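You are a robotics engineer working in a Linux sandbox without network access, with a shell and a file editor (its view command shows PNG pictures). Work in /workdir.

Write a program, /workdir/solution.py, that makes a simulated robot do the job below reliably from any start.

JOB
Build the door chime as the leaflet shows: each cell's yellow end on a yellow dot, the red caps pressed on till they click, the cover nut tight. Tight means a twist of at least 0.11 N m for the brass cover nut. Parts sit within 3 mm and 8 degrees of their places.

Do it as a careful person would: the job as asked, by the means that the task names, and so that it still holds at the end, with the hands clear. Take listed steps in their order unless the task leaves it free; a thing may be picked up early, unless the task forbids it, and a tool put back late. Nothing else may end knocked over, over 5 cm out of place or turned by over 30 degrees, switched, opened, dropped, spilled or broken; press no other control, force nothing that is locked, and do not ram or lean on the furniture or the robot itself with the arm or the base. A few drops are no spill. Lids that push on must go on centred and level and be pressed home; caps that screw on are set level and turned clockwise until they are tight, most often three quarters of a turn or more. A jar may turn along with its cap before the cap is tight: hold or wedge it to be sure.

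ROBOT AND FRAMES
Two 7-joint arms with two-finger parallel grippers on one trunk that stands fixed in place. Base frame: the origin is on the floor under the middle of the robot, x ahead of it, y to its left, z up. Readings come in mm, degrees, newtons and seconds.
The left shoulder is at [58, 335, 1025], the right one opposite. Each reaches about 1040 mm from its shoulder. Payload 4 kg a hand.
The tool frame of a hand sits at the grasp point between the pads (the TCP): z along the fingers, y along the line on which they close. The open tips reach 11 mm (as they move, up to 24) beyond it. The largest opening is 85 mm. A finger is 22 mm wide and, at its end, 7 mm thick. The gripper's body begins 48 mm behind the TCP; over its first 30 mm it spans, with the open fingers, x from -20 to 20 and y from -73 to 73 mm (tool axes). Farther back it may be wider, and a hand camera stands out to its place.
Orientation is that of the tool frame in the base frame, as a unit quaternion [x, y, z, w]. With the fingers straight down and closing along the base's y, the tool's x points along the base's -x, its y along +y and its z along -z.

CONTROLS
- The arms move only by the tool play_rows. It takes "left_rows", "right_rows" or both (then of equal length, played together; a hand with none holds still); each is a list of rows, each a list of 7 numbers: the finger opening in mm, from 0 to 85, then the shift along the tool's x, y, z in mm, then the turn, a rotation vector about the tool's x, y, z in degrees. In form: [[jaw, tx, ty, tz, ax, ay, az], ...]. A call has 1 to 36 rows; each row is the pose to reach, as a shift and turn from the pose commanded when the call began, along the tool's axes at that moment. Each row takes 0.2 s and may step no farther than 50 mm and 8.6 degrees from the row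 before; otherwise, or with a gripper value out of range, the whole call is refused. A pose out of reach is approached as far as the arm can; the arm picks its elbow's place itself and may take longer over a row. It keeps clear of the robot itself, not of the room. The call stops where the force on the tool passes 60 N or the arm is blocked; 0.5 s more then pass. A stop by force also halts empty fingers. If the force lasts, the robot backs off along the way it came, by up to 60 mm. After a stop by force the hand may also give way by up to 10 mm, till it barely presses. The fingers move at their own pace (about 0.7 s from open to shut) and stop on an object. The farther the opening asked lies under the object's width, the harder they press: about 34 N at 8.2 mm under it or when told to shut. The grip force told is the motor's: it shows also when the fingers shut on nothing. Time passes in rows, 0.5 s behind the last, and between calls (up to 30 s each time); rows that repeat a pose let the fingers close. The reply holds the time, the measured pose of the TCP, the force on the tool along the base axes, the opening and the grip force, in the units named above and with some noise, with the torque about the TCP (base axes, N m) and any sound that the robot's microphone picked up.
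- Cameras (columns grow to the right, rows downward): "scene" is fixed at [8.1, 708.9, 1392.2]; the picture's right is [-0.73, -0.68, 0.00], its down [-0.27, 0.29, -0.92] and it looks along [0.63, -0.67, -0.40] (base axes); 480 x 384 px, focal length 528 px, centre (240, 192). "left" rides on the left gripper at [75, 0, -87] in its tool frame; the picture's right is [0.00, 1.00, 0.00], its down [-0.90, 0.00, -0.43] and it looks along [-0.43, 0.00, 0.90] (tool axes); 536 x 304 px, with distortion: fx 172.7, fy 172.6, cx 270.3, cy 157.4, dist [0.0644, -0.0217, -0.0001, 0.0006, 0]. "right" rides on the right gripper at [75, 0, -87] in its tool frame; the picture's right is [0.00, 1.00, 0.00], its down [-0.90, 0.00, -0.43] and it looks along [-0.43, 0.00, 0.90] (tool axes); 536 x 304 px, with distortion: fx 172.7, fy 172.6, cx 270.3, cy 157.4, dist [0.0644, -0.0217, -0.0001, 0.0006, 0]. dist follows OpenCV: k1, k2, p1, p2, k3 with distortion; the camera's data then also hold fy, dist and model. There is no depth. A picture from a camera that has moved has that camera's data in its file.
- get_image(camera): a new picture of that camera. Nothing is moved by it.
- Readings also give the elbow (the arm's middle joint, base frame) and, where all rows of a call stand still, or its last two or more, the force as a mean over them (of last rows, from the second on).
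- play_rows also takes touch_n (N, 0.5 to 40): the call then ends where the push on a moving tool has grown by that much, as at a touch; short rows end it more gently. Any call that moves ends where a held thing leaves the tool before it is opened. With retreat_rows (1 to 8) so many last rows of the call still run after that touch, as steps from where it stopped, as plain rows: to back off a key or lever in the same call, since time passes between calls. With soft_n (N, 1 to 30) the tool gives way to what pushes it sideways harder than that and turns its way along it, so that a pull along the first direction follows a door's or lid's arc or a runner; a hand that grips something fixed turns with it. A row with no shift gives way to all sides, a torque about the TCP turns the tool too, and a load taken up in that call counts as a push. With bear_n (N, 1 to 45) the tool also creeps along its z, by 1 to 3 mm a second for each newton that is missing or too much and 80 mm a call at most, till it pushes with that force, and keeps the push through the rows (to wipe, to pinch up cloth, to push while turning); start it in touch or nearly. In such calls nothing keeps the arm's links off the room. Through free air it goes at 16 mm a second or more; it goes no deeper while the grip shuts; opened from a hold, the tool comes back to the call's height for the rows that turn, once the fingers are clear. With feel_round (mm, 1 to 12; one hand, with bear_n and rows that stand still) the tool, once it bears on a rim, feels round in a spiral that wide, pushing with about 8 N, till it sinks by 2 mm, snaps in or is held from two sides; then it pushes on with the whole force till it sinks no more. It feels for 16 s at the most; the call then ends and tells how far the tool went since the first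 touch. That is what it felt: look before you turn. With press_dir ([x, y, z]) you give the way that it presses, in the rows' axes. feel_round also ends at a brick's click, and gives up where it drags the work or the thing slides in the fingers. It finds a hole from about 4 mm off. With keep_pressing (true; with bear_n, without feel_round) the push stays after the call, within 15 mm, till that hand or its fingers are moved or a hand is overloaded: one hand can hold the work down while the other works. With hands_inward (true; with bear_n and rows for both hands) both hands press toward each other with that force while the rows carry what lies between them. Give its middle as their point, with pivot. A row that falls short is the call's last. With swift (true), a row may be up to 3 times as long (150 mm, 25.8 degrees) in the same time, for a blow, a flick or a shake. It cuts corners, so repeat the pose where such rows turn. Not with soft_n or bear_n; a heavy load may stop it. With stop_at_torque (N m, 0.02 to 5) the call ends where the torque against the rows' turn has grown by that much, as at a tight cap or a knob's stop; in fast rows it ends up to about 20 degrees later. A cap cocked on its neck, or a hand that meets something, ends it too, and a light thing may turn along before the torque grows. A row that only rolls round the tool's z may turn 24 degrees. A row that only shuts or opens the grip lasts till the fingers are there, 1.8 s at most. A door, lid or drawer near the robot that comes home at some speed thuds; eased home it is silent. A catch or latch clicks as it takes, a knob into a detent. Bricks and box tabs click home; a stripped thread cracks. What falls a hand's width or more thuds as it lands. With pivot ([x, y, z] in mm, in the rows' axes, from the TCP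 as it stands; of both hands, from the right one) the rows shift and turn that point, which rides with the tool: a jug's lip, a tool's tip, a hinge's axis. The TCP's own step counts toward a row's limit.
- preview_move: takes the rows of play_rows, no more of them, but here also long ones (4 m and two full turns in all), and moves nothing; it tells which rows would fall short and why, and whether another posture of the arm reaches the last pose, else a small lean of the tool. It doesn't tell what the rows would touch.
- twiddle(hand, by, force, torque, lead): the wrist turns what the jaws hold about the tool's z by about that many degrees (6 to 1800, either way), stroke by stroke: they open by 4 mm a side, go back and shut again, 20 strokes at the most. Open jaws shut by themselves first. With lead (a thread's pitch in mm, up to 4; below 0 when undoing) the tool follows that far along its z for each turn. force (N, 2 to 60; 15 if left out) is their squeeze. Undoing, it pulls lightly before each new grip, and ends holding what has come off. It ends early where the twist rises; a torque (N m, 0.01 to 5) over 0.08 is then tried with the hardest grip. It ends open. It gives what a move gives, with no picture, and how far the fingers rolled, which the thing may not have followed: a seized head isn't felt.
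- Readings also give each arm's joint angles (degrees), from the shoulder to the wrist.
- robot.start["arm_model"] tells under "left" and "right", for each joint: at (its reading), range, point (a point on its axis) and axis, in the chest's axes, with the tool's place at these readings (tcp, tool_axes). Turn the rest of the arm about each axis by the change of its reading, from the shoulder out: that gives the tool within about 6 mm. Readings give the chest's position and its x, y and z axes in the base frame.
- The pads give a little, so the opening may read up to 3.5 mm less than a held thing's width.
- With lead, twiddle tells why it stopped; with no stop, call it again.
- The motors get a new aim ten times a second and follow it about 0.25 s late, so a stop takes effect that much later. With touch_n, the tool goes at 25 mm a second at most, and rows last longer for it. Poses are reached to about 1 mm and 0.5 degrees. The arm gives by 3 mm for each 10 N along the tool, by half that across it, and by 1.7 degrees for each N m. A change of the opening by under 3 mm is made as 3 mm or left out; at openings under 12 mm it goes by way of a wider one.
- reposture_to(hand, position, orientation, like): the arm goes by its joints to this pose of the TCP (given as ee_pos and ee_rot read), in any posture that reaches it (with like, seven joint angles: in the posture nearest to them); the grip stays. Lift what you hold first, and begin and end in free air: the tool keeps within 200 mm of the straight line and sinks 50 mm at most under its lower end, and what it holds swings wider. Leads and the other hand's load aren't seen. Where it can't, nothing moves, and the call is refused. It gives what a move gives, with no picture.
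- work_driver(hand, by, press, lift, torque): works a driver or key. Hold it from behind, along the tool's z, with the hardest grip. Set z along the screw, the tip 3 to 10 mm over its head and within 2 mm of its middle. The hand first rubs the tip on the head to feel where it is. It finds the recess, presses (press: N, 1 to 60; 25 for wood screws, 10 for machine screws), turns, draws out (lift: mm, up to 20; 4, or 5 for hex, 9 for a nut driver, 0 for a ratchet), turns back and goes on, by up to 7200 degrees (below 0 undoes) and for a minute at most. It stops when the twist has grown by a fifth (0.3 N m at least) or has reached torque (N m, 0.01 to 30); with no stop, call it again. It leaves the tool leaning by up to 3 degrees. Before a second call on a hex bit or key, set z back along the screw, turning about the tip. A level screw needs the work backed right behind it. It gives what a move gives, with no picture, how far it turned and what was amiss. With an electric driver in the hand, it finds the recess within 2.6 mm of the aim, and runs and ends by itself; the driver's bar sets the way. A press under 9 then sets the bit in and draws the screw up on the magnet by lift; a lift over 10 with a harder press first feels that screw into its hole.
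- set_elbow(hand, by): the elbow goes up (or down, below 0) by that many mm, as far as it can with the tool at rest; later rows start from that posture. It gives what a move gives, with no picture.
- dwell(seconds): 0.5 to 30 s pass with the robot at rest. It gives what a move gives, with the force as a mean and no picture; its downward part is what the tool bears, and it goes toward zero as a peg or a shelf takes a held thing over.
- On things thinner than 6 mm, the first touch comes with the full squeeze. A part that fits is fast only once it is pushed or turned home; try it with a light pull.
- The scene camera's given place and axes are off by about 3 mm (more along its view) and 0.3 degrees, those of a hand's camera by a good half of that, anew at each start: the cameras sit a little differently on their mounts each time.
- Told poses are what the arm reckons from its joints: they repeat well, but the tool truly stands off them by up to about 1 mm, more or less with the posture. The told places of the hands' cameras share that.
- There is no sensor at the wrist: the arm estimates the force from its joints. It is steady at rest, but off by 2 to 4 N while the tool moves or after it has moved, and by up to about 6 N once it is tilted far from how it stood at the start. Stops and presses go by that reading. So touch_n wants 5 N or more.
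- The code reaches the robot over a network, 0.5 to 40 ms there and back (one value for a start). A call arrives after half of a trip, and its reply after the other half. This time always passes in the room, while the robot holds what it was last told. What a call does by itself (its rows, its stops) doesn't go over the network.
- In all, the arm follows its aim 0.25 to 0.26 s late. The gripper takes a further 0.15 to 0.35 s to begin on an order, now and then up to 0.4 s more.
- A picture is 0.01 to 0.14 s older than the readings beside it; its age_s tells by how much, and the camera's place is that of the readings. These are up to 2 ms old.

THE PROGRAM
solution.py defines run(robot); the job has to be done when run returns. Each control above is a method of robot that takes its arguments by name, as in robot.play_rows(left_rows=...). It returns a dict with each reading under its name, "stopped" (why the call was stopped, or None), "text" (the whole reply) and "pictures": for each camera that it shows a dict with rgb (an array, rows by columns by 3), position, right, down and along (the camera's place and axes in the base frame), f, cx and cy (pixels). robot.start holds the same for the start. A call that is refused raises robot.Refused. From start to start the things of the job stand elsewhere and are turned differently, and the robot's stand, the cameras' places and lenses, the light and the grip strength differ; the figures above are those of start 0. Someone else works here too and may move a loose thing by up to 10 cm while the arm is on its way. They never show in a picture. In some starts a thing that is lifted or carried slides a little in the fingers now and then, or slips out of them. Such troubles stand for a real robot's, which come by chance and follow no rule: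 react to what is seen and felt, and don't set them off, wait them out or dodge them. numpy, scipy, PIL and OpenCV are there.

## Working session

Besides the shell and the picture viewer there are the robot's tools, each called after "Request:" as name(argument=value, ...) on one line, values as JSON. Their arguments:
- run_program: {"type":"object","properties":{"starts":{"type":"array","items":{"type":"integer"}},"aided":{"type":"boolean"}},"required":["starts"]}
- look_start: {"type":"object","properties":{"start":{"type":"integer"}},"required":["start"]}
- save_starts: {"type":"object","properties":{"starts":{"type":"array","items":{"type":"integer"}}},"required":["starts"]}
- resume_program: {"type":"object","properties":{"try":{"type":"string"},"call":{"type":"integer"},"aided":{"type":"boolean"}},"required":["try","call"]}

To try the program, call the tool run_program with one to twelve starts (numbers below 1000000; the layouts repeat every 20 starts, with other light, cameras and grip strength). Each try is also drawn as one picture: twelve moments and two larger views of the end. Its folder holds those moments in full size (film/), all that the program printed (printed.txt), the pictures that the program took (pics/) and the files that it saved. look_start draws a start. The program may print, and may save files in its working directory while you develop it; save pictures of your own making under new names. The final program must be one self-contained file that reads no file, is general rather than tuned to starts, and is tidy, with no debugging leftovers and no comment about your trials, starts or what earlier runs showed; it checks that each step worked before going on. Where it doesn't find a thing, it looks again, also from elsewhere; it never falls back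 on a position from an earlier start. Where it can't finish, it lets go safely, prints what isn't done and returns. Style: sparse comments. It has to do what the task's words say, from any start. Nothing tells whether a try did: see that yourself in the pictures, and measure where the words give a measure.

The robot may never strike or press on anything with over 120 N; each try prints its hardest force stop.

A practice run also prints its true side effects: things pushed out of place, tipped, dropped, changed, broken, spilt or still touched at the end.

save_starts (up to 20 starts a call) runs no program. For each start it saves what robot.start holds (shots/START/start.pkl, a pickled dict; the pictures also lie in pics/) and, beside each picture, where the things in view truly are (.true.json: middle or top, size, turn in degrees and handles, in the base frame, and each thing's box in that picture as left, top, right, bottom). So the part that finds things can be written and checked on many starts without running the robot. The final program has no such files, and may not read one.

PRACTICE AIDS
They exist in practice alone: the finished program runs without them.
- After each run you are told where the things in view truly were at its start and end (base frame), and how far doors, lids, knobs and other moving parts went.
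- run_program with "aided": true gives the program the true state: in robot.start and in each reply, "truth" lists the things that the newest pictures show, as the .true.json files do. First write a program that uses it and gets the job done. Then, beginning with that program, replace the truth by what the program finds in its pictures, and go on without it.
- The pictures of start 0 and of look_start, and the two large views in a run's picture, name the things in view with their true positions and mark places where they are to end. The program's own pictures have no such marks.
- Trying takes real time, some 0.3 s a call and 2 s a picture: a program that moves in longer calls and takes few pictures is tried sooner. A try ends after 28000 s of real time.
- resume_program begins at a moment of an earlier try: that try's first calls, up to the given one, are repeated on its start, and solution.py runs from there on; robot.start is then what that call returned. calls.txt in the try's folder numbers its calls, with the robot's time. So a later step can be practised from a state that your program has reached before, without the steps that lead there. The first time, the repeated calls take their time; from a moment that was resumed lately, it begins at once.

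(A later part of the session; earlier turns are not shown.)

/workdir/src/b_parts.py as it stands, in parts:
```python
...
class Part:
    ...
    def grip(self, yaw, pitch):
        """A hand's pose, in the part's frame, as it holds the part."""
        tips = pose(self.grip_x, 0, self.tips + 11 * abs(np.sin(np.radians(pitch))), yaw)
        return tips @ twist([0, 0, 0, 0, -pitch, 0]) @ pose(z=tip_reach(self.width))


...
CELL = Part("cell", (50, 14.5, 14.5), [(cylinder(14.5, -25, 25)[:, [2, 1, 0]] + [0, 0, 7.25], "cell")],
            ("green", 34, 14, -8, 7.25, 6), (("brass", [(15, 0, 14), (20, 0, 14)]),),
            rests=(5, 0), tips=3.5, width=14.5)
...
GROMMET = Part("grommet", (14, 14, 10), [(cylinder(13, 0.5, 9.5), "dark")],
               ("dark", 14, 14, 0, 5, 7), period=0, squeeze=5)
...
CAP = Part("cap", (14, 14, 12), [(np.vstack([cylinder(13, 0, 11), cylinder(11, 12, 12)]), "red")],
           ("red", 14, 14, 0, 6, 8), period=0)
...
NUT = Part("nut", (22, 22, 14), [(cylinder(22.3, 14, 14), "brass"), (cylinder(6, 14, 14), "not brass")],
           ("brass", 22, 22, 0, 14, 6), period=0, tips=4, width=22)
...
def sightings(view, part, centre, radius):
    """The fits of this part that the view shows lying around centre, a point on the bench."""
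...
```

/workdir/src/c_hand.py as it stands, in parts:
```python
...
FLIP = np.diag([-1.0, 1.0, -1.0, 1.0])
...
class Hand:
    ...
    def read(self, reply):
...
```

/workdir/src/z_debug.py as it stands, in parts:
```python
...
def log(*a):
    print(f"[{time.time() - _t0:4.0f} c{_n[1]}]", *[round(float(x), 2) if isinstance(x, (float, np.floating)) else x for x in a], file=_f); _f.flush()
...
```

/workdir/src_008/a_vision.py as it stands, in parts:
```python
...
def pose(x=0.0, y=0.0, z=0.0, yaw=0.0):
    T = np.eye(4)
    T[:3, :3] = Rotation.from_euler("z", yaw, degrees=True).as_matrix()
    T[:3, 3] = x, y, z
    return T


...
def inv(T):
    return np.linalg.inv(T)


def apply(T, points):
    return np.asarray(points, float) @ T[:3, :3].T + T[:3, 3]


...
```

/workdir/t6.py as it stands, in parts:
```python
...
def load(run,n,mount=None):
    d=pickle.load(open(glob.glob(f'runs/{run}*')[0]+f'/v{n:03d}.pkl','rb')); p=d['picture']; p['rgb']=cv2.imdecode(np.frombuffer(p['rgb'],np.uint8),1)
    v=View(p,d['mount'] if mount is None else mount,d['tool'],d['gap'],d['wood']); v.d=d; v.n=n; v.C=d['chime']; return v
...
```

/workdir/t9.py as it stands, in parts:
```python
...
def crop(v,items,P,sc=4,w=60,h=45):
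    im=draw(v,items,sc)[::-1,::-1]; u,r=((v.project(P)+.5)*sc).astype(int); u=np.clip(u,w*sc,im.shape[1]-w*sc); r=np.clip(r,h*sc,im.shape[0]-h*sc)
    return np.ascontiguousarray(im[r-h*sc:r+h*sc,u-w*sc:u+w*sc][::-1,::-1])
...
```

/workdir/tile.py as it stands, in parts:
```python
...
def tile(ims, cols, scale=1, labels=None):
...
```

```bash
cd /workdir && for r in 008_start3 008_start5; do echo == $r; grep -E "\] (held|placed|down|seen|plan|pressed)" runs/$r/log.txt | cut -c11-150 | awk '{printf "%s%s", ($1=="plan"?"\n":" | "), $0}' | sed -E 's/ +/ /g' | cut -c1-420; done; for r in 009_start1 009_start2 009_start8; do echo == $r;  grep -E "\] (held|PUSH)" runs/$r/log.txt | cut -c11-70 | sed -E 's/ +/ /g' | tr '\n' ';'; done
```

```text
== 008_start3

 plan cell left 0.01 [-167.37 54.34 5. ] [ 0. 0. 27.5 0. 0. 0. ] | seen [-0.6 -0.46 -0. -0. 0. 0.74] [0.8307692307692308] | held [-0.06 0.24 -2.38 -0.12 0.33 0.17] 0.87 33 [0.94 0.17 1.34 0.97 1.56 0.37] | down [ 0.43 -0.15 3.68 0.23 -0.12 -0.1 ] | placed cell [-0.43 3.9 -0. 0. -0. -0.5 ] 0.77
 plan cell left 86.01 [-212.24 54.61 5. ] [ 0. 0. 27.5 0. 0. 0. ] | seen [-0.78 -0.29 0. -0. -0. -0.36] [0.8461538461538461] | held [ 0.74 0.84 -1.66 -0.41 -0.39 -0.26] 0.67 24 [1.02 0.2 1.35 0.97 1.83 0.48] | down [0.2 0.03 1.9 0.06 0.3 0.05] | placed cell [-0.13 1.62 -0. -0. 0. -0.57] 0.39
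 plan cell left 80.02 [-257.17 55.16 5. ] [ 0. 0. 27.5 0. 0. 0. ] | seen [-1.48 -0.56 -0. 0. 0. 1.1 ] [0.8461538461538461] | held [-0.05 -0.18 -2.52 0.08 1.26 -0.57] 0.89 33 [0.93 0.19 1.35 0.97 1.56 0.41] | down [ 0.02 -0.55 2.02 -0.03 0. 0.05] | ] placed cell [-0.35 -3.55 -0. -0. 0. -0.78] 0.54 | ] plan cell left 86.76 [-302.1 55. 5. ] [ 0. 0. 27.5 0. 0. 0. ] | ] seen [-1.5 -0.43 -0. 0. 0. 1.81] [0.7846153846153846
== 008_start5

 plan cell left 0.01 [-166.8 51.93 5. ] [ 0. 0. 27.5 0. 0. 0. ] | seen [ 1.3 1.8 0. -0. -0. 0.29] [0.49230769230769234] | held [ 0.84 -0.56 -1.78 0.31 1.79 -0.3 ] 0.8 33 [0.95 0.19 1.34 0.97 1.43 0.43] | down [ 0.07 -0.17 1.1 0.17 -0.03 -0.11] | placed cell [ 0.84 -0.86 -0. 0. 0. -1.13] 0.6
 plan cell left 86.02 [-258.12 54.7 5. ] [ 0. 0. 27.5 0. 0. 0. ] | seen [-1.62 0.76 -0. 0. 0. 1.42] [0.5606060606060606] | held [-0.63 -0.32 -2.27 0.17 2.08 0.41] 0.49 20 [0.97 0.26 1.35 0.97 1.56 0.66] | down [0.25 0.59 1.8 0.02 0.23 0.42] | placed cell [-3.4 1.34 0. -0. -0. 0.12] 0.54
 plan cell left 80.05 [-303.6 53.72 5. ] [ 0. 0. 27.5 0. 0. 0. ] | seen [-1.2 0.78 -0. 0. -0. 1.1 ] [0.5151515151515151] | held [ 0.02 -0.04 -1.9 0.02 2.15 -0.19] 0.79 27 [0.98 0.2 1.36 0.97 1.57 0.47] | down [ 0.51 -0.59 2.38 0.01 -0.03 -0.22] | placed cell [ 1.11 1.87 -0. 0. -0. -4.82] 0.27
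 plan cell left 86.05 [-214.27 54.49 5. ] [ 0. 0. 27.5 0. 0. 0. ] | ] seen [-0.26 0.75 -0. 0. -0. 1.55] [0.6060606060606061] | ] held [-0.66 -0.28 -2.57 0.12 1.41 0.17] 0.54 21 [1. 0.29 1.35 0.98 1.64 0.74] | ] down [ 0.3 0.19 3.76 0.33 0.16 -0.35] | ] placed cell [ 3.65 -0.36 -0. -0. -0. 6.73] 0.42 | ] plan clamp right 59.82 [256.5 -70.02 12. ] [ 1.67 -0. 26.21 6.28 -0. 179.89] | ] seen [-0.37 -0.45 0. -0. -0. -0.05
== 009_start1
 held [ 1.33 0.34 -0. -0. 0. -0. ] 0.47 19 [0.22 0.; held [-0.01 0.47 -0. -0. 0. -0. ] 0.46 19 [0.23 0.; PUSH cell 7 [-0.08 0.31 5.4 ]; PUSH cell 15 [0.62 0.71 0.1 ]; PUSH cell 30 [ 0.72 0.01 -1.7 ]; held [ 1.33 -0.3 -0. 0. 0. 0. ] 0.88 30 [0.15 0.; held [ 0.22 -0.22 -0. 0. 0. 0. ] 0.77 27 [0.15 0.; PUSH cell 7 [0.16 0.6 5.4 ]; PUSH cell 15 [0.66 0.3 1.3 ]; PUSH cell 30 [ 0.06 0.6 -1.4 ];] held [ 0.48 0.08 -0. -0. -0. -0. ] 0.81 13 [0.17 0;] held [-0.31 0.2 -0. -0. -0. 0. ] 1.0 17 [0.16 0.;] held [ 0.43 0.14 -0. -0. -0. 0. ] 1.0 16 [0.16 0.;] held [ 0.28 -0.02 0. 0. -0. -0. ] 1.0 16 [0.17 0.;] held [-0.21 0.06 -0. -0. -0. 0. ] 1.0 17 [0.16 0.;] held [ 0.47 -0.04 -0. 0. -0. 0. ] 1.0 16 [0.16 0.;] PUSH grommet 7 [-0.26 -0.1 -0.7 ];] PUSH grommet 12 [-0.36 0. -0.7 ];] held [ 0.12 0.07 -0. -0. -0. -0. ] 0.84 16 [0.18 0;] held [ 0.35 -0.01 -0. 0. -0. -0. ] 0.76 13 [0.18 0;] held [-0.44 -0.05 -0. 0. -0. 0. ] 0.82 14 [0.17 0;] held [-0.07 0.11 -0. -0. -0. -0. ] 0.82 14 [0.18 0;] held [ 0.31 0.11 -0. -0. -0. -0. ] 0.94 16 [0.18 0;] held [ 0.03 0.13 -0. -0. -0. 0. ] 0.81 13 [0.18 0;] PUSH cap 7 [0.1 0.16 6.1 ];] PUSH cap 15 [0.2 0.06 1.4 ];] held [ 0.98 -0.08 0. 0. -0. -0. ] 0.59 27 [0.15 0;] held [-0.16 0.04 0. -0. -0. -0. ] 0.59 27 [0.15 0;] held [ 0.1 0.28 -0. -0. -0. 0. ] 0.47 21 [0.17 0;] held [ 0.3 0.15 0. -0. -0. -0. ] 0.52 23 [0.18 0;] held [ 0.13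 -0.03 0. 0. -0. -0. ] 0.5 22 [0.17 0.;== 009_start2
 held [ 2.05 0.28 -0. -0. 0. -0. ] 0.63 24 [0.18 0.; held [-0.24 0.14 -0. -0. 0. -0. ] 0.73 24 [0.18 0.; PUSH cell 7 [0.88 0.97 3.4 ]; PUSH cell 15 [-0.32 0.68 -1.4 ]; PUSH cell 30 [-0.22 0.57 -2. ]; held [ 1.57 -0.02 -0. 0. 0. 0. ] 0.59 20 [0.23 0.; held [ 0.09 -0.13 -0. 0. 0. 0. ] 0.62 21 [0.22 0.; PUSH cell 7 [ 0.7 -0.35 5. ]; PUSH cell 15 [ 1. -0.25 1.2 ]; PUSH cell 30 [ 0.5 0.06 -1.7 ];] held [ 0.03 -0.13 -0. 0. -0. -0. ] 1.0 14 [0.18 0.;] held [-0.23 -0.06 -0. 0. -0. 0. ] 1.0 16 [0.15 0.;] held [ 0.09 -0.15 -0. 0. -0. -0. ] 1.0 15 [0.16 0.;] held [ 0.61 -0.08 0. 0. -0. 0. ] 1.0 15 [0.16 0.;] held [-0.46 0.19 -0. -0. -0. 0. ] 1.0 16 [0.16 0.;] held [ 0.33 -0.08 -0. 0. -0. 0. ] 1.0 15 [0.15 0.;] PUSH grommet 7 [-0.07 0.56 -0.8 ];] PUSH grommet 12 [-0.07 0.56 -1.1 ];] held [-0.33 -0.1 -0. 0. -0. -0. ] 0.8 16 [0.17 0.;] held [-0.13 -0.02 -0. 0. -0. -0. ] 0.94 16 [0.17 0;] held [ 0.06 -0.06 -0. 0. -0. -0. ] 1.0 17 [0.17 0.;] held [ 0.29 -0.01 -0. 0. -0. 0. ] 0.94 17 [0.18 0;] held [-0.47 -0.01 -0. 0. -0. -0. ] 1.0 17 [0.17 0.;] held [ 0.17 0.04 -0. -0. -0. 0. ] 0.83 15 [0.17 0;] PUSH cap 7 [0.17 0.34 1.1 ];] PUSH cap 15 [0.17 0.34 1.1 ];] held [ 1.77 -0.18 0. 0. -0. -0. ] 0.74 32 [0.17 0;] held [ 0.42 -0. 0. 0. 0. -0. ] 0.69 29 [0.17 0;] held [ 0.04 0.02 0. 0. -0. -0. ] 0.73 32 [0.17 0;] held [ 0.14 -0.08 -0. 0. 0. -0. ] 0.7 30 [0.18 0.;] held [-0.63 -0.16 -0. 0. -0. 0. ] 0.79 34 [0.17 0;== 009_start8
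 held [ 1.34 0.33 0. -0. 0. -0. ] 0.54 20 [0.23 0.; held [-0.28 0.31 -0. -0. 0. -0. ] 0.53 19 [0.25 0.; PUSH cell 7 [0.54 0.6 1.5 ]; PUSH cell 15 [-0.16 -0.2 -0.4 ]; PUSH cell 30 [-0.16 0.4 -3.4 ]; held [-0.68 -0.3 -0. 0. 0. 0. ] 0.83 29 [0.18 0.; held [-0.05 -0.14 -0. 0. 0. 0. ] 0.8 28 [0.18 0.1; PUSH cell 7 [-0.04 0.99 3.3 ]; PUSH cell 15 [0.26 0.89 0.1 ]; PUSH cell 30 [ 0.06 1.19 -2.9 ];] held [-1.85 0.01 -0. -0. -0. 0. ] 0.38 5 [0.41 0.;] held [ 0.1 0.01 0. -0. 0. 0. ] 0.38 5 [0.39 0.;] held [ 0.45 0. 0. -0. 0. 0. ] 0.38 5 [0.38 0.;] held [-0.42 0.01 -0. -0. -0. 0. ] 0.42 5 [0.41 0.;] held [-0.91 0.02 -0. -0. -0. 0. ] 0.42 5 [0.42 0.;] held [ 1.04 0. 0. -0. 0. 0. ] 0.38 5 [0.39 0.;] PUSH grommet 7 [ 0.24 0.22 -2.4 ];] PUSH grommet 12 [ 0.24 0.22 -2.5 ];] held [-0.73 0.2 -0. -0. -0. -0. ] 0.76 13 [0.21 0;] held [ 0.34 0.28 -0. -0. -0. -0. ] 0.75 15 [0.2 0;] held [ 0.14 0.17 -0. -0. -0. 0. ] 0.85 17 [0.18 0;] held [-0.01 0.09 -0. -0. -0. 0. ] 1.0 17 [0.15 0.;] held [-0.37 0.02 -0. -0. -0. 0. ] 1.0 16 [0.16 0.;] held [ 0.01 0.12 -0. -0. -0. 0. ] 1.0 18 [0.16 0.;] PUSH cap 7 [-0.03 -0.47 7. ];] PUSH cap 15 [-0.04 0.53 2.4 ];] held [-0.66 0.03 -0. 0. -0. -0. ] 0.42 19 [0.18 0;] held [ 0.14 0.1 0. -0. -0. 0. ] 0.56 25 [0.16 0;] held [-0.07 0.05 0. -0. -0. 0. ] 0.34 15 [0.2 0;] held [-0.14 -0.04 0. 0. -0. -0. ] 0.41 18 [0.18 0;] held [-0.14 0.07 0. -0. -0. 0. ] 0.39 17 [0.17 0;
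```

```bash
cd /workdir && cat > t15.py <<'EOF'
from t9 import *
import re
ims=[]
for run in ('009_start1','009_start2','009_start8'):
    L=re.findall(r'view (\d+) \w+ offer (\w+)',open(f'runs/{run}/log.txt').read()); first={}
    for n,p in L: first.setdefault(p,[]).append(int(n))
    for part,ns in ((CELL,first['cell'][::2]),(GROMMET,first['grommet'][:1]),(CAP,first['cap'][:1]),(NUT,first['nut'][:1])):
      for n in ns:
        v=load(run,n); T=v.tool@FLIP@inv(part.grip(0,0))
        ims.append(crop(v,[(part.shape,T)],apply(T,[-8,0,5]),5,38,38))
cv2.imwrite('mine/o.png',tile(ims,5,.95))
EOF
python3 t15.py
```

```text
(no output)
```

View /workdir/mine/o.png

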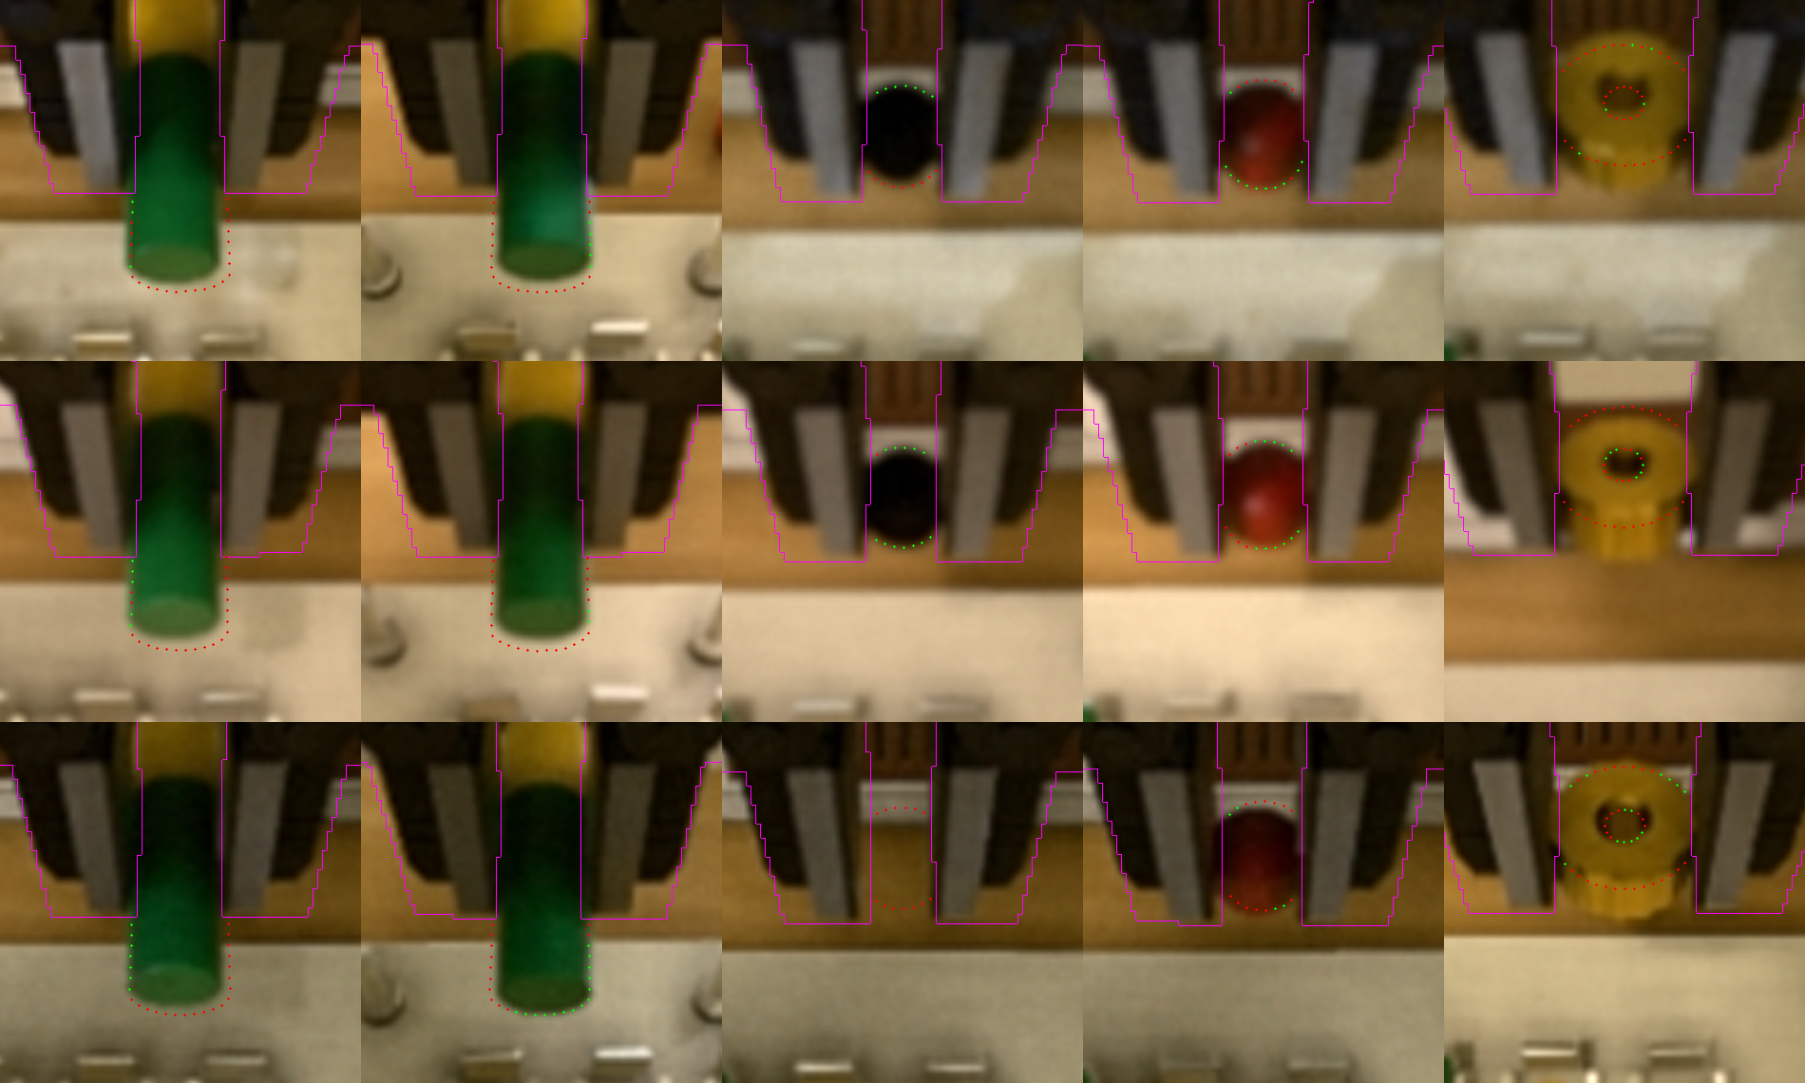

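```bash
cd /workdir && python3 - <<'EOF'
import json,glob
seen={}
for s in range(20):
    for f in glob.glob(f'shots/{s}/**/*.true.json',recursive=True):
        d=json.load(open(f))
        L=d if isinstance(d,list) else d.get('things',d)
        for t in (L if isinstance(L,list) else [dict(name=k,**v) for k,v in L.items()]):
            seen.setdefault(t['name'].rstrip('0123456789 '),set()).add((tuple(t.get('size',())),tuple(t.get('foot_top_z',()))))
for k,v in seen.items(): print(k,len(v),list(v)[:3])
EOF
grep -n -B12 -A3 "offer grommet" runs/009_start8/log.txt | sed -E 's/err \[[^]]*\]//' | cut -c1-230 | head -24
```

```text
rubber grommet 1 [((14.0, 14.0, 10.0), (905.0, 915.0))]
green chime cell 1 [((14.0, 14.0, 50.0), (910.0, 925.0))]
long tone bar 1 [((190.0, 20.0, 4.0), (917.0, 921.0))]
short tone bar 1 [((156.0, 20.0, 4.0), (917.0, 921.0))]
blue cell clamp 1 [((158.0, 14.0, 9.0), (917.0, 926.0))]
striker coil 1 [((28.0, 62.0, 30.0), (905.0, 935.0))]
brown chime cover 1 [((230.0, 125.0, 51.0), (905.0, 956.0))]
red push cap 1 [((14.0, 14.0, 12.0), (905.0, 917.0))]
128-[ 215 c94]     l at [-43.69   1.11  35.6 ] yaw -180 tilt 0.7  F [-0.31 -1.3   1.2 ] gap 18.7 0.6 j7 -34.3  
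129-[ 215 c95]     l at [-44.4   -0.88  48.6 ] yaw -180 tilt 0.4  F [-0.7  0.6  0. ] gap 18.7 0.0 j7 -34.3  
130-[ 216 c95] plan grommet left 0.01 [-151.76  -85.4     0.  ] [ 0.   0.  25.5  0.   0.   0. ]
131-[ 219 c96]     l at [-141.86  -75.92   92.  ] yaw 15 tilt 0.5  F [-1.3  -0.29 -0.4 ] gap 24.1 0.1 j7 118.8  
132-[ 221 c97]     l at [-151.49  -83.37   57.6 ] yaw -0 tilt 0.3  F [-0.5  0.1  0.6] gap 24.1 0.0 j7 131.4  
133-[ 221 c98]   view 25 left hover grommet
134-[ 221 c98] seen [-0.83  0.41  0.    0.    0.   -0.  ] [1.0]
135-[ 222 c99]     l at [-151.79  -82.87   38.2 ] yaw -0 tilt 0.2  F [-1.1   0.41  0.6 ] gap 24.1 0.1 j7 130.7  
136-[ 223 c100]     l at [-151.89  -83.67   26.7 ] yaw -0 tilt 0.1  F [-0.7  0.1  0.2] gap 24.1 0.0 j7 130.0 {'touch_n': 7} 
137-[ 225 c101]     l at [-151.99  -83.77   26.9 ] yaw -0 tilt 0.1  F [-0.7  0.1  0.2] gap 12.9 4.0 j7 130.0  stopped in row 3 (left hand): the held thing left the tool; the commanded pose is now the measured one
138-[ 227 c102]     l at [-151.69  -83.67   39.  ] yaw -0 tilt 0.2  F [-0.  -0.1  0.1] gap 21.1 0.8 j7 130.7  stopped in row 2 (left hand): the held thing left the tool; the commanded pose is now the measured one
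139-[ 230 c103]     l at [-0.6  39.91 99.6 ] yaw 0 tilt 0.2  F [ 0.2 -1.  -0.3] gap 10.9 0.2 j7 131.1  
140:[ 231 c104]   view 26 left offer grommet
141-[ 231 c104] held [-1.85  0.01 -0.   -0.   -0.    0.  ] 0.38 5 [0.41 0.28 0.   0.   0.   0.  ]
142-[ 231 c104] chime [-1.41 -0.59 -0.  ] 0.99 356 [0.06 0.04 0.03] -0.06
143-[ 232 c105]     l at [56.04 46.94 70.6 ] yaw 0 tilt 0.1  F [-0.4  0.9 -0.8] gap 10.9 0.2 j7 130.7  
--
153-[ 239 c114]     l at [56.54 46.63 63.6 ] yaw 0 tilt 0.1  F [-0.1  0.5  1.1] gap 10.9 0.1 j7 130.3  
154-[ 240 c115]     l at [56.94 46.63 57.5 ] yaw 0 tilt 0.1  F [-1.   0.4  0.7] gap 10.9 0.0 j7 130.0 {'touch_n': 7} 
155-[ 240 c115] PROBE grommet (0.7, 0) before [ 0.53 -0.03] after [ 0.93 -0.03] in by 4.5 F [-1.   0.4  0.7] 10.9 0.0
156-[ 241 c116]     l at [56.94 46.43 66.9 ] yaw 0 tilt 0.1  F [-1.2  -0.29  0.7 ] gap 10.9 0.1 j7 130.5  
157-[ 241 c117]     l at [55.54 47.44 71.  ] yaw 0 tilt 0.1  F [-0.1  0.  -0.5] gap 10.9 0.0 j7 130.9  
158-[ 242 c118]     l at [55.34 46.84 67.5 ] yaw 0 tilt 0.1  F [ 0.3 -0.8  1.1] gap 10.9 0.1 j7 130.6  
159-[ 243 c119]     l at [55.44 46.74 65.3 ] yaw 0 tilt 0.1  F [ 1.19 -1.21  1.2 ] gap 10.9 0.2 j7 130.5  
```

```bash
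cd /workdir && cat > t16.py <<'EOF'
from t9 import *
import re,json
def truth(s,name):
    out=[]
    for f in glob.glob(f'shots/{s}/**/*.true.json',recursive=True):
        d=json.load(open(f)); L=d if isinstance(d,list) else d.get('things',d)
        for t in (L if isinstance(L,list) else [dict(name=k,**v) for k,v in L.items()]):
            if name in t['name'] and not any(np.allclose(t['centre'],o['centre']) for o in out): out.append(t)
    return out
if __name__=='__main__':
  ims=[]
  for run in ('008_start3','008_start5','009_start1','009_start2','009_start8'):
    s=int(run.split('start')[1]); tr=truth(s,'chime cell')
    for n in re.findall(r'view (\d+) \w+ hover cell',open(f'runs/{run}/log.txt').read())[:3]:
        v=load(run,int(n)); P=v.tool[:3,3].copy(); P[2]=v.C[2,3]
        fs=sightings(v,CELL,P,15)
        if not fs: continue
        f=fs[0]; t=min(tr,key=lambda t:np.hypot(*(t['centre'][:2]-f.pose[:2,3]))) if tr else None
        print(run,n,round(f.score,2),round(f.swell,2),apply(inv(f.pose),t['centre']) if t else None)
        ims.append(crop(v,[(CELL.shape,f.pose)],apply(f.pose,[0,0,7]),6,25,40))
  cv2.imwrite('mine/o.png',tile(ims,6,1))
EOF
python3 t16.py
```

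```text
008_start3 19 0.83 -0.62 [-0.25  0.37  7.1 ]
008_start3 25 0.85 -0.93 [-0.35  0.33  7.1 ]
008_start3 31 0.86 -0.73 [-0.2   0.66  7.1 ]
008_start5 19 0.57 -0.75 [ 0.57 -1.16  7.4 ]
008_start5 24 0.53 -0.58 [ 0.54 -1.52  7.4 ]
008_start5 30 0.53 -0.65 [ 1.13 -2.    7.4 ]
009_start1 19 0.73 -0.74 [ 1.43 -1.26  7.6 ]
009_start1 22 0.77 -0.91 [ 0.87 -1.88  7.6 ]
009_start2 19 0.68 -1.01 [ 0.77 -0.64  7.2 ]
009_start2 22 0.63 -0.94 [ 0.58 -2.1   7.2 ]
009_start2 23 0.63 -1.0 [ 0.24 -2.37  7.2 ]
009_start8 19 0.64 -0.81 [ 2.09 -1.    7.4 ]
009_start8 22 0.77 -0.98 [ 1.38 -2.22  7.4 ]
```

View /workdir/mine/o.png

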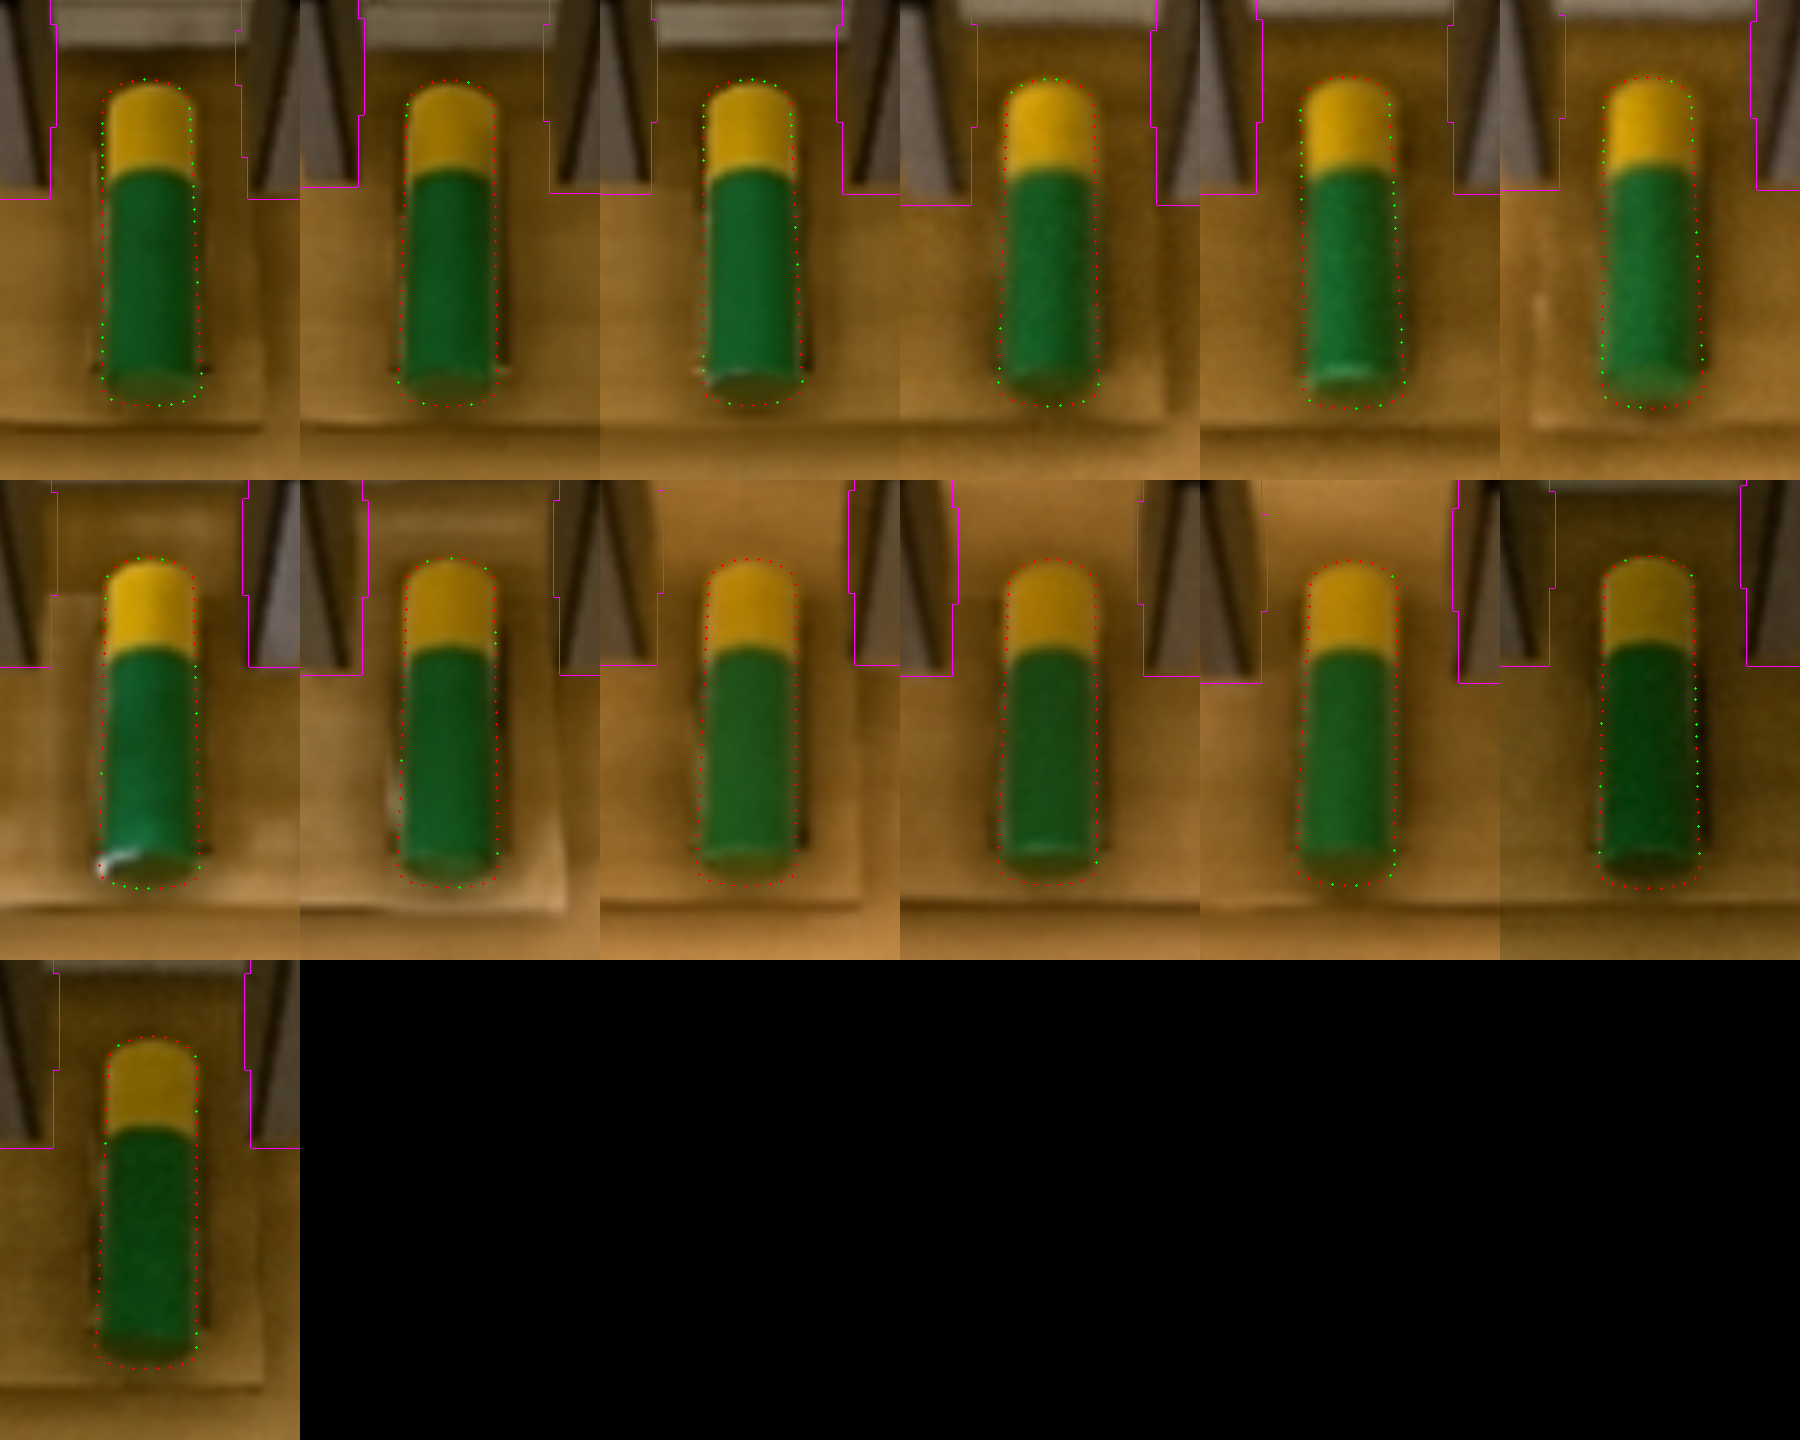

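```bash
cd /workdir && for r in 008_start3 008_start5; do echo == $r; awk '/plan grommet/{c++} c==1' runs/$r/log.txt | sed -E 's/err \[[^]]*\]//' | cut -c11-190 | head -24;  grep -E "\] (held|placed|down|plan|pressed)" runs/$r/log.txt | sed -E 's/^\[[^]]*\] //' | awk '/plan (clamp|coil|long|short)/{p=1} /plan (grommet|cap|cell)/{p=0} p' | sed -E 's/ +/ /g' | cut -c1-130; done
```

```text
== 008_start3
] plan grommet right 0.0 [-160.13  -88.52    0.  ] [ 0.   0.  25.5  0.   0.   0. ]
]     r at [-159.56  -88.51   55.6 ] yaw 0 tilt 0.2  F [-1.4  0.2 -1.1] gap 24.0 0.2 j7 144.3  
]   view 61 right hover grommet
] seen [-0.07  0.25  0.   -0.    0.    0.  ] [1.0]
]     r at [-160.46  -88.81   37.9 ] yaw 0 tilt 0.2  F [ 0.  -0.5 -0.8] gap 24.0 0.1 j7 144.8  
]     r at [-160.46  -88.71   24.  ] yaw 0 tilt 0.1  F [ 0.6 -1.1  5. ] gap 24.0 0.0 j7 145.5 {'touch_n': 7} 
] bench -0.0
]     r at [-160.56  -88.71   24.  ] yaw 0 tilt 0.1  F [ 0.5 -0.9  3.8] gap 24.0 0.1 j7 145.5  
]   view 62 right open grommet
] open [ 0.12 -0.06  0.   -0.    0.    0.  ] 0.88 [0.14 0.16 0.   0.   0.   0.  ]
]     r at [-160.07  -88.01   24.5 ] yaw -0 tilt 0.0  F [ 0.2 -0.8  3.4] gap 10.8 20.3 j7 144.4  
]   view 63 right gripped grommet
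] gripped [ 0.11 -0.83  0.   -0.   -0.    0.  ] 1.0 [0.22 0.44 0.   0.   0.   0.  ] G [ 0.46  0.51 24.5   0.    0.   -0.34]
]     r at [-160.46  -88.41   33.8 ] yaw -0 tilt 0.1  F [-1.4 -0.7 -2.9] gap 10.8 20.2 j7 144.2  
]     r at [-56.28  45.6   67.6 ] yaw -0 tilt 0.3  F [0.1 0.6 0. ] gap 10.8 20.0 j7 161.7  
]   view 64 right offer grommet
] held [ 0.65 -0.06  0.    0.   -0.    0.  ] 0.85 11 [0.21 0.35 0.   0.   0.   0.  ]
] chime [-0.95 -1.33 -0.13 -0.    0.    2.2 ] 0.93 297 [0.07 0.03 0.19 0.   0.   0.02]
]     r at [-58.88  42.3   64.9 ] yaw 2 tilt 0.3  F [1.3 0.2 0.7] gap 10.8 19.8 j7 163.3  
]     r at [-59.38  42.3   62.5 ] yaw 2 tilt 0.4  F [1.5 0.9 0.1] gap 10.8 19.7 j7 163.0  
] over [ 0.38  0.2  24.12 -0.34  0.12 -0.02]
]     r at [-59.28  42.1   58.8 ] yaw 2 tilt 0.4  F [ 1.1  0.7 -0.4] gap 10.8 19.8 j7 163.2 {'touch_n': 7} stopped in row 4 (right hand): TOUCH
] down [ 0.17  0.11 20.42 -0.34  0.12 -0.02]
]   view 65 right stuck grommet
plan clamp right 60.22 [240.57 -83.72 12. ] [ 1.67 -0. 26.21 6.28 -0. 179.89]
plan clamp right 56.22 [231.83 -82.61 12. ] [ 1.67 -0. 26.21 6.28 -0. 179.89]
held [ 0.15 0.38 -0.57 -0.28 0.46 -0.21] 0.78 131 [0.14 0.14 0.73 0.92 0.45 0.05]
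down [-0.06 -0.13 -0.58 0.24 -0.2 -0. ]
placed clamp [ 0.11 0.45 0. -0. 0. -0.24] 0.93
plan coil right 125.73 [188.55 86.98 -0. ] [ 0. 0. 40.58 0. 0. 180. ]
plan coil right 128.73 [193.01 83.42 -0. ] [ 0. 0. 40.58 0. 0. 180. ]
plan coil right 125.71 [188.88 86.23 -0. ] [ 0. 0. 40.58 0. 0. 0. ]
plan coil right 128.38 [188.49 82.55 -0. ] [ 0. 0. 40.58 0. 0. 180. ]
plan coil right 125.71 [188.32 86.35 -0. ] [ 0. 0. 40.58 0. 0. 0. ]
plan coil right 128.73 [185.87 81.42 -0. ] [ 0. 0. 40.58 0. 0. 180. ]
plan coil right 125.68 [188.8 85.85 -0. ] [ 0. 0. 40.58 0. 0. 0. ]
held [ 0.21 -0.22 1.58 0.02 -2.77 0.56] 0.37 42 [0.71 0.31 0.93 0.58 1.96 0.65]
down [-0.51 0.44 8.75 -0.07 -0.02 0.12]
placed coil [1.53 0.56 0. 0. 0. 0.79] 0.44
plan long bar right 154.36 [242.74 15.29 12. ] [ 5.4 -0. 24.36 20.38 -0. 178.84]
held [ 0.18 -0.07 -0.16 0.03 0.05 -0.15] 0.87 210 [0.05 0.06 0.2 0.91 0.13 0.04]
down [ 2.71 0.39 11.32 0.02 -0.02 0.22]
placed long bar [-0.98 4.73 -0. 0. -0. 0.78] 0.85
plan short bar right 150.35 [236.83 -35.14 12. ] [ 5.4 -0. 24.36 20.38 -0. 178.84]
held [ 0.55 -1.03 -0.11 0.1 -0.12 0.08] 0.79 147 [0.19 0.07 0.36 0.88 0.24 0.06]
down [ 2.99 0.09 11.32 0.2 -0.11 0.08]
placed short bar [ 2.64 1.89 -0. 0. 0. -3.72] 0.16
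== 008_start5
] plan grommet right 0.0 [-334.9   -51.11   -0.  ] [ 0.   0.  25.5  0.   0.   0. ]
]     r at [-297.04  -47.78   92.2 ] yaw -16 tilt 0.3  F [-0.4  1.1  2.2] gap 24.0 0.0 j7 87.3  
]     r at [-334.55  -51.63   56.1 ] yaw -0 tilt 0.2  F [-0.8 -0.1  2.2] gap 24.0 0.1 j7 102.5  
]   view 54 right hover grommet
] seen [-0.17 -0.3   0.   -0.    0.   -0.  ] [1.0]
]     r at [-334.15  -51.23   39.2 ] yaw -0 tilt 0.4  F [-1.3 -0.9  0.9] gap 24.0 0.2 j7 101.4  
]     r at [-335.35  -51.53   24.3 ] yaw -0 tilt 0.2  F [-1.1 -1.2  2.8] gap 24.0 0.1 j7 125.7 {'touch_n': 7} stopped in row 2 (right hand): TOUCH
] bench 0.3
]     r at [-334.05  -51.43   25.8 ] yaw 0 tilt 0.3  F [-1.1  0.6  1.8] gap 24.0 0.0 j7 126.0  
]   view 55 right open grommet
] open [ 0.16  0.25  0.   -0.    0.    0.  ] 0.84 [0.14 0.16 0.   0.   0.   0.  ]
]     r at [-334.05  -51.53   26.  ] yaw 0 tilt 0.3  F [-0.9  0.4  1.4] gap 10.0 25.9 j7 126.0  
]   view 56 right gripped grommet
] gripped [-0.11 -1.69  0.   -0.   -0.    0.  ] 0.92 [0.21 0.56 0.   0.   0.   0.  ] G [-0.14  1.14 25.7  -0.23 -0.23  0.34]
]     r at [-334.05  -50.83   38.4 ] yaw 0 tilt 0.3  F [0.  0.9 0.7] gap 10.0 25.8 j7 125.6  
]     r at [-56.91  44.77  70.6 ] yaw 0 tilt 0.3  F [-1.6 -0.4  0.7] gap 10.0 25.6 j7 154.2  
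]   view 57 right offer grommet
] held [-0.22  0.04 -0.   -0.   -0.   -0.  ] 0.9 9 [0.21 0.37 0.   0.   0.   0.  ]
] chime [ 0.9  -2.43 -0.29 -0.   -0.    0.39] 0.14 45 [0.21 0.11 0.39 0.   0.   0.06]
]     r at [-57.21  44.77  66.1 ] yaw 0 tilt 0.3  F [-0.9  0.2  1.2] gap 10.0 25.8 j7 154.2  
]     r at [-57.11  44.67  63.9 ] yaw 0 tilt 0.3  F [-0.7  0.8  0.5] gap 10.0 26.0 j7 154.3  
] over [-0.1  -0.12 24.2  -0.    0.   -0.08]
]     r at [-57.21  45.07  60.7 ] yaw 0 tilt 0.3  F [-1.6  0.9 -0.7] gap 10.0 25.8 j7 154.2 {'touch_n': 7} stopped in row 4 (right hand): TOUCH
] down [ 0.29 -0.01 21.   -0.    0.   -0.08]
plan clamp right 59.82 [256.5 -70.02 12. ] [ 1.67 -0. 26.21 6.28 -0. 179.89]
held [-0.05 -0.33 0.07 0.2 -0.59 0.04] 0.74 105 [0.13 0.15 1.69 0.96 0.91 0.07]
down [ 0.18 0.33 2.25 0.13 0.19 -0.23]
placed clamp [ 5.18 14.51 -0. -0. -0. 14.51] 0.11
plan coil right 122.55 [187.63 92.41 -0. ] [ 0. 0. 40.58 0. 0. 180. ]
held [ 0.09 -0.09 0.76 0.72 -0.31 0.5 ] 0.33 37 [0.81 0.27 1.01 0.65 1.42 0.54]
down [ 0.32 -0.32 8.66 -0.13 0.12 -0.39]
placed coil [-1.42 2.15 0. -0. -0. -1.12] 0.28
plan long bar right 149.95 [248.38 28.24 12. ] [ 5.4 -0. 24.36 20.38 -0. 178.84]
held [ 0.99 0.94 -1.57 -0.18 0.19 -0.14] 0.78 187 [0.06 0.07 0.25 0.93 0.15 0.05]
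down [ 2.03 -0.5 10.12 0. -0.1 0.06]
placed long bar [ 0.92 -0.99 0. -0. 0. -1.98] 0.19
plan short bar right 149.95 [252.78 -22.38 12. ] [ 5.4 -0. 24.36 20.38 -0. 178.84]
held [-0.89 -0.07 -1.68 0.02 0.94 0.11] 0.76 145 [0.17 0.08 0.31 0.93 0.23 0.07]
down [1.61 0.42 9.94 0.22 0.06 0.1 ]
placed short bar [ 1.29 -3.57 -0. -0. -0. 4.78] 0.15
```

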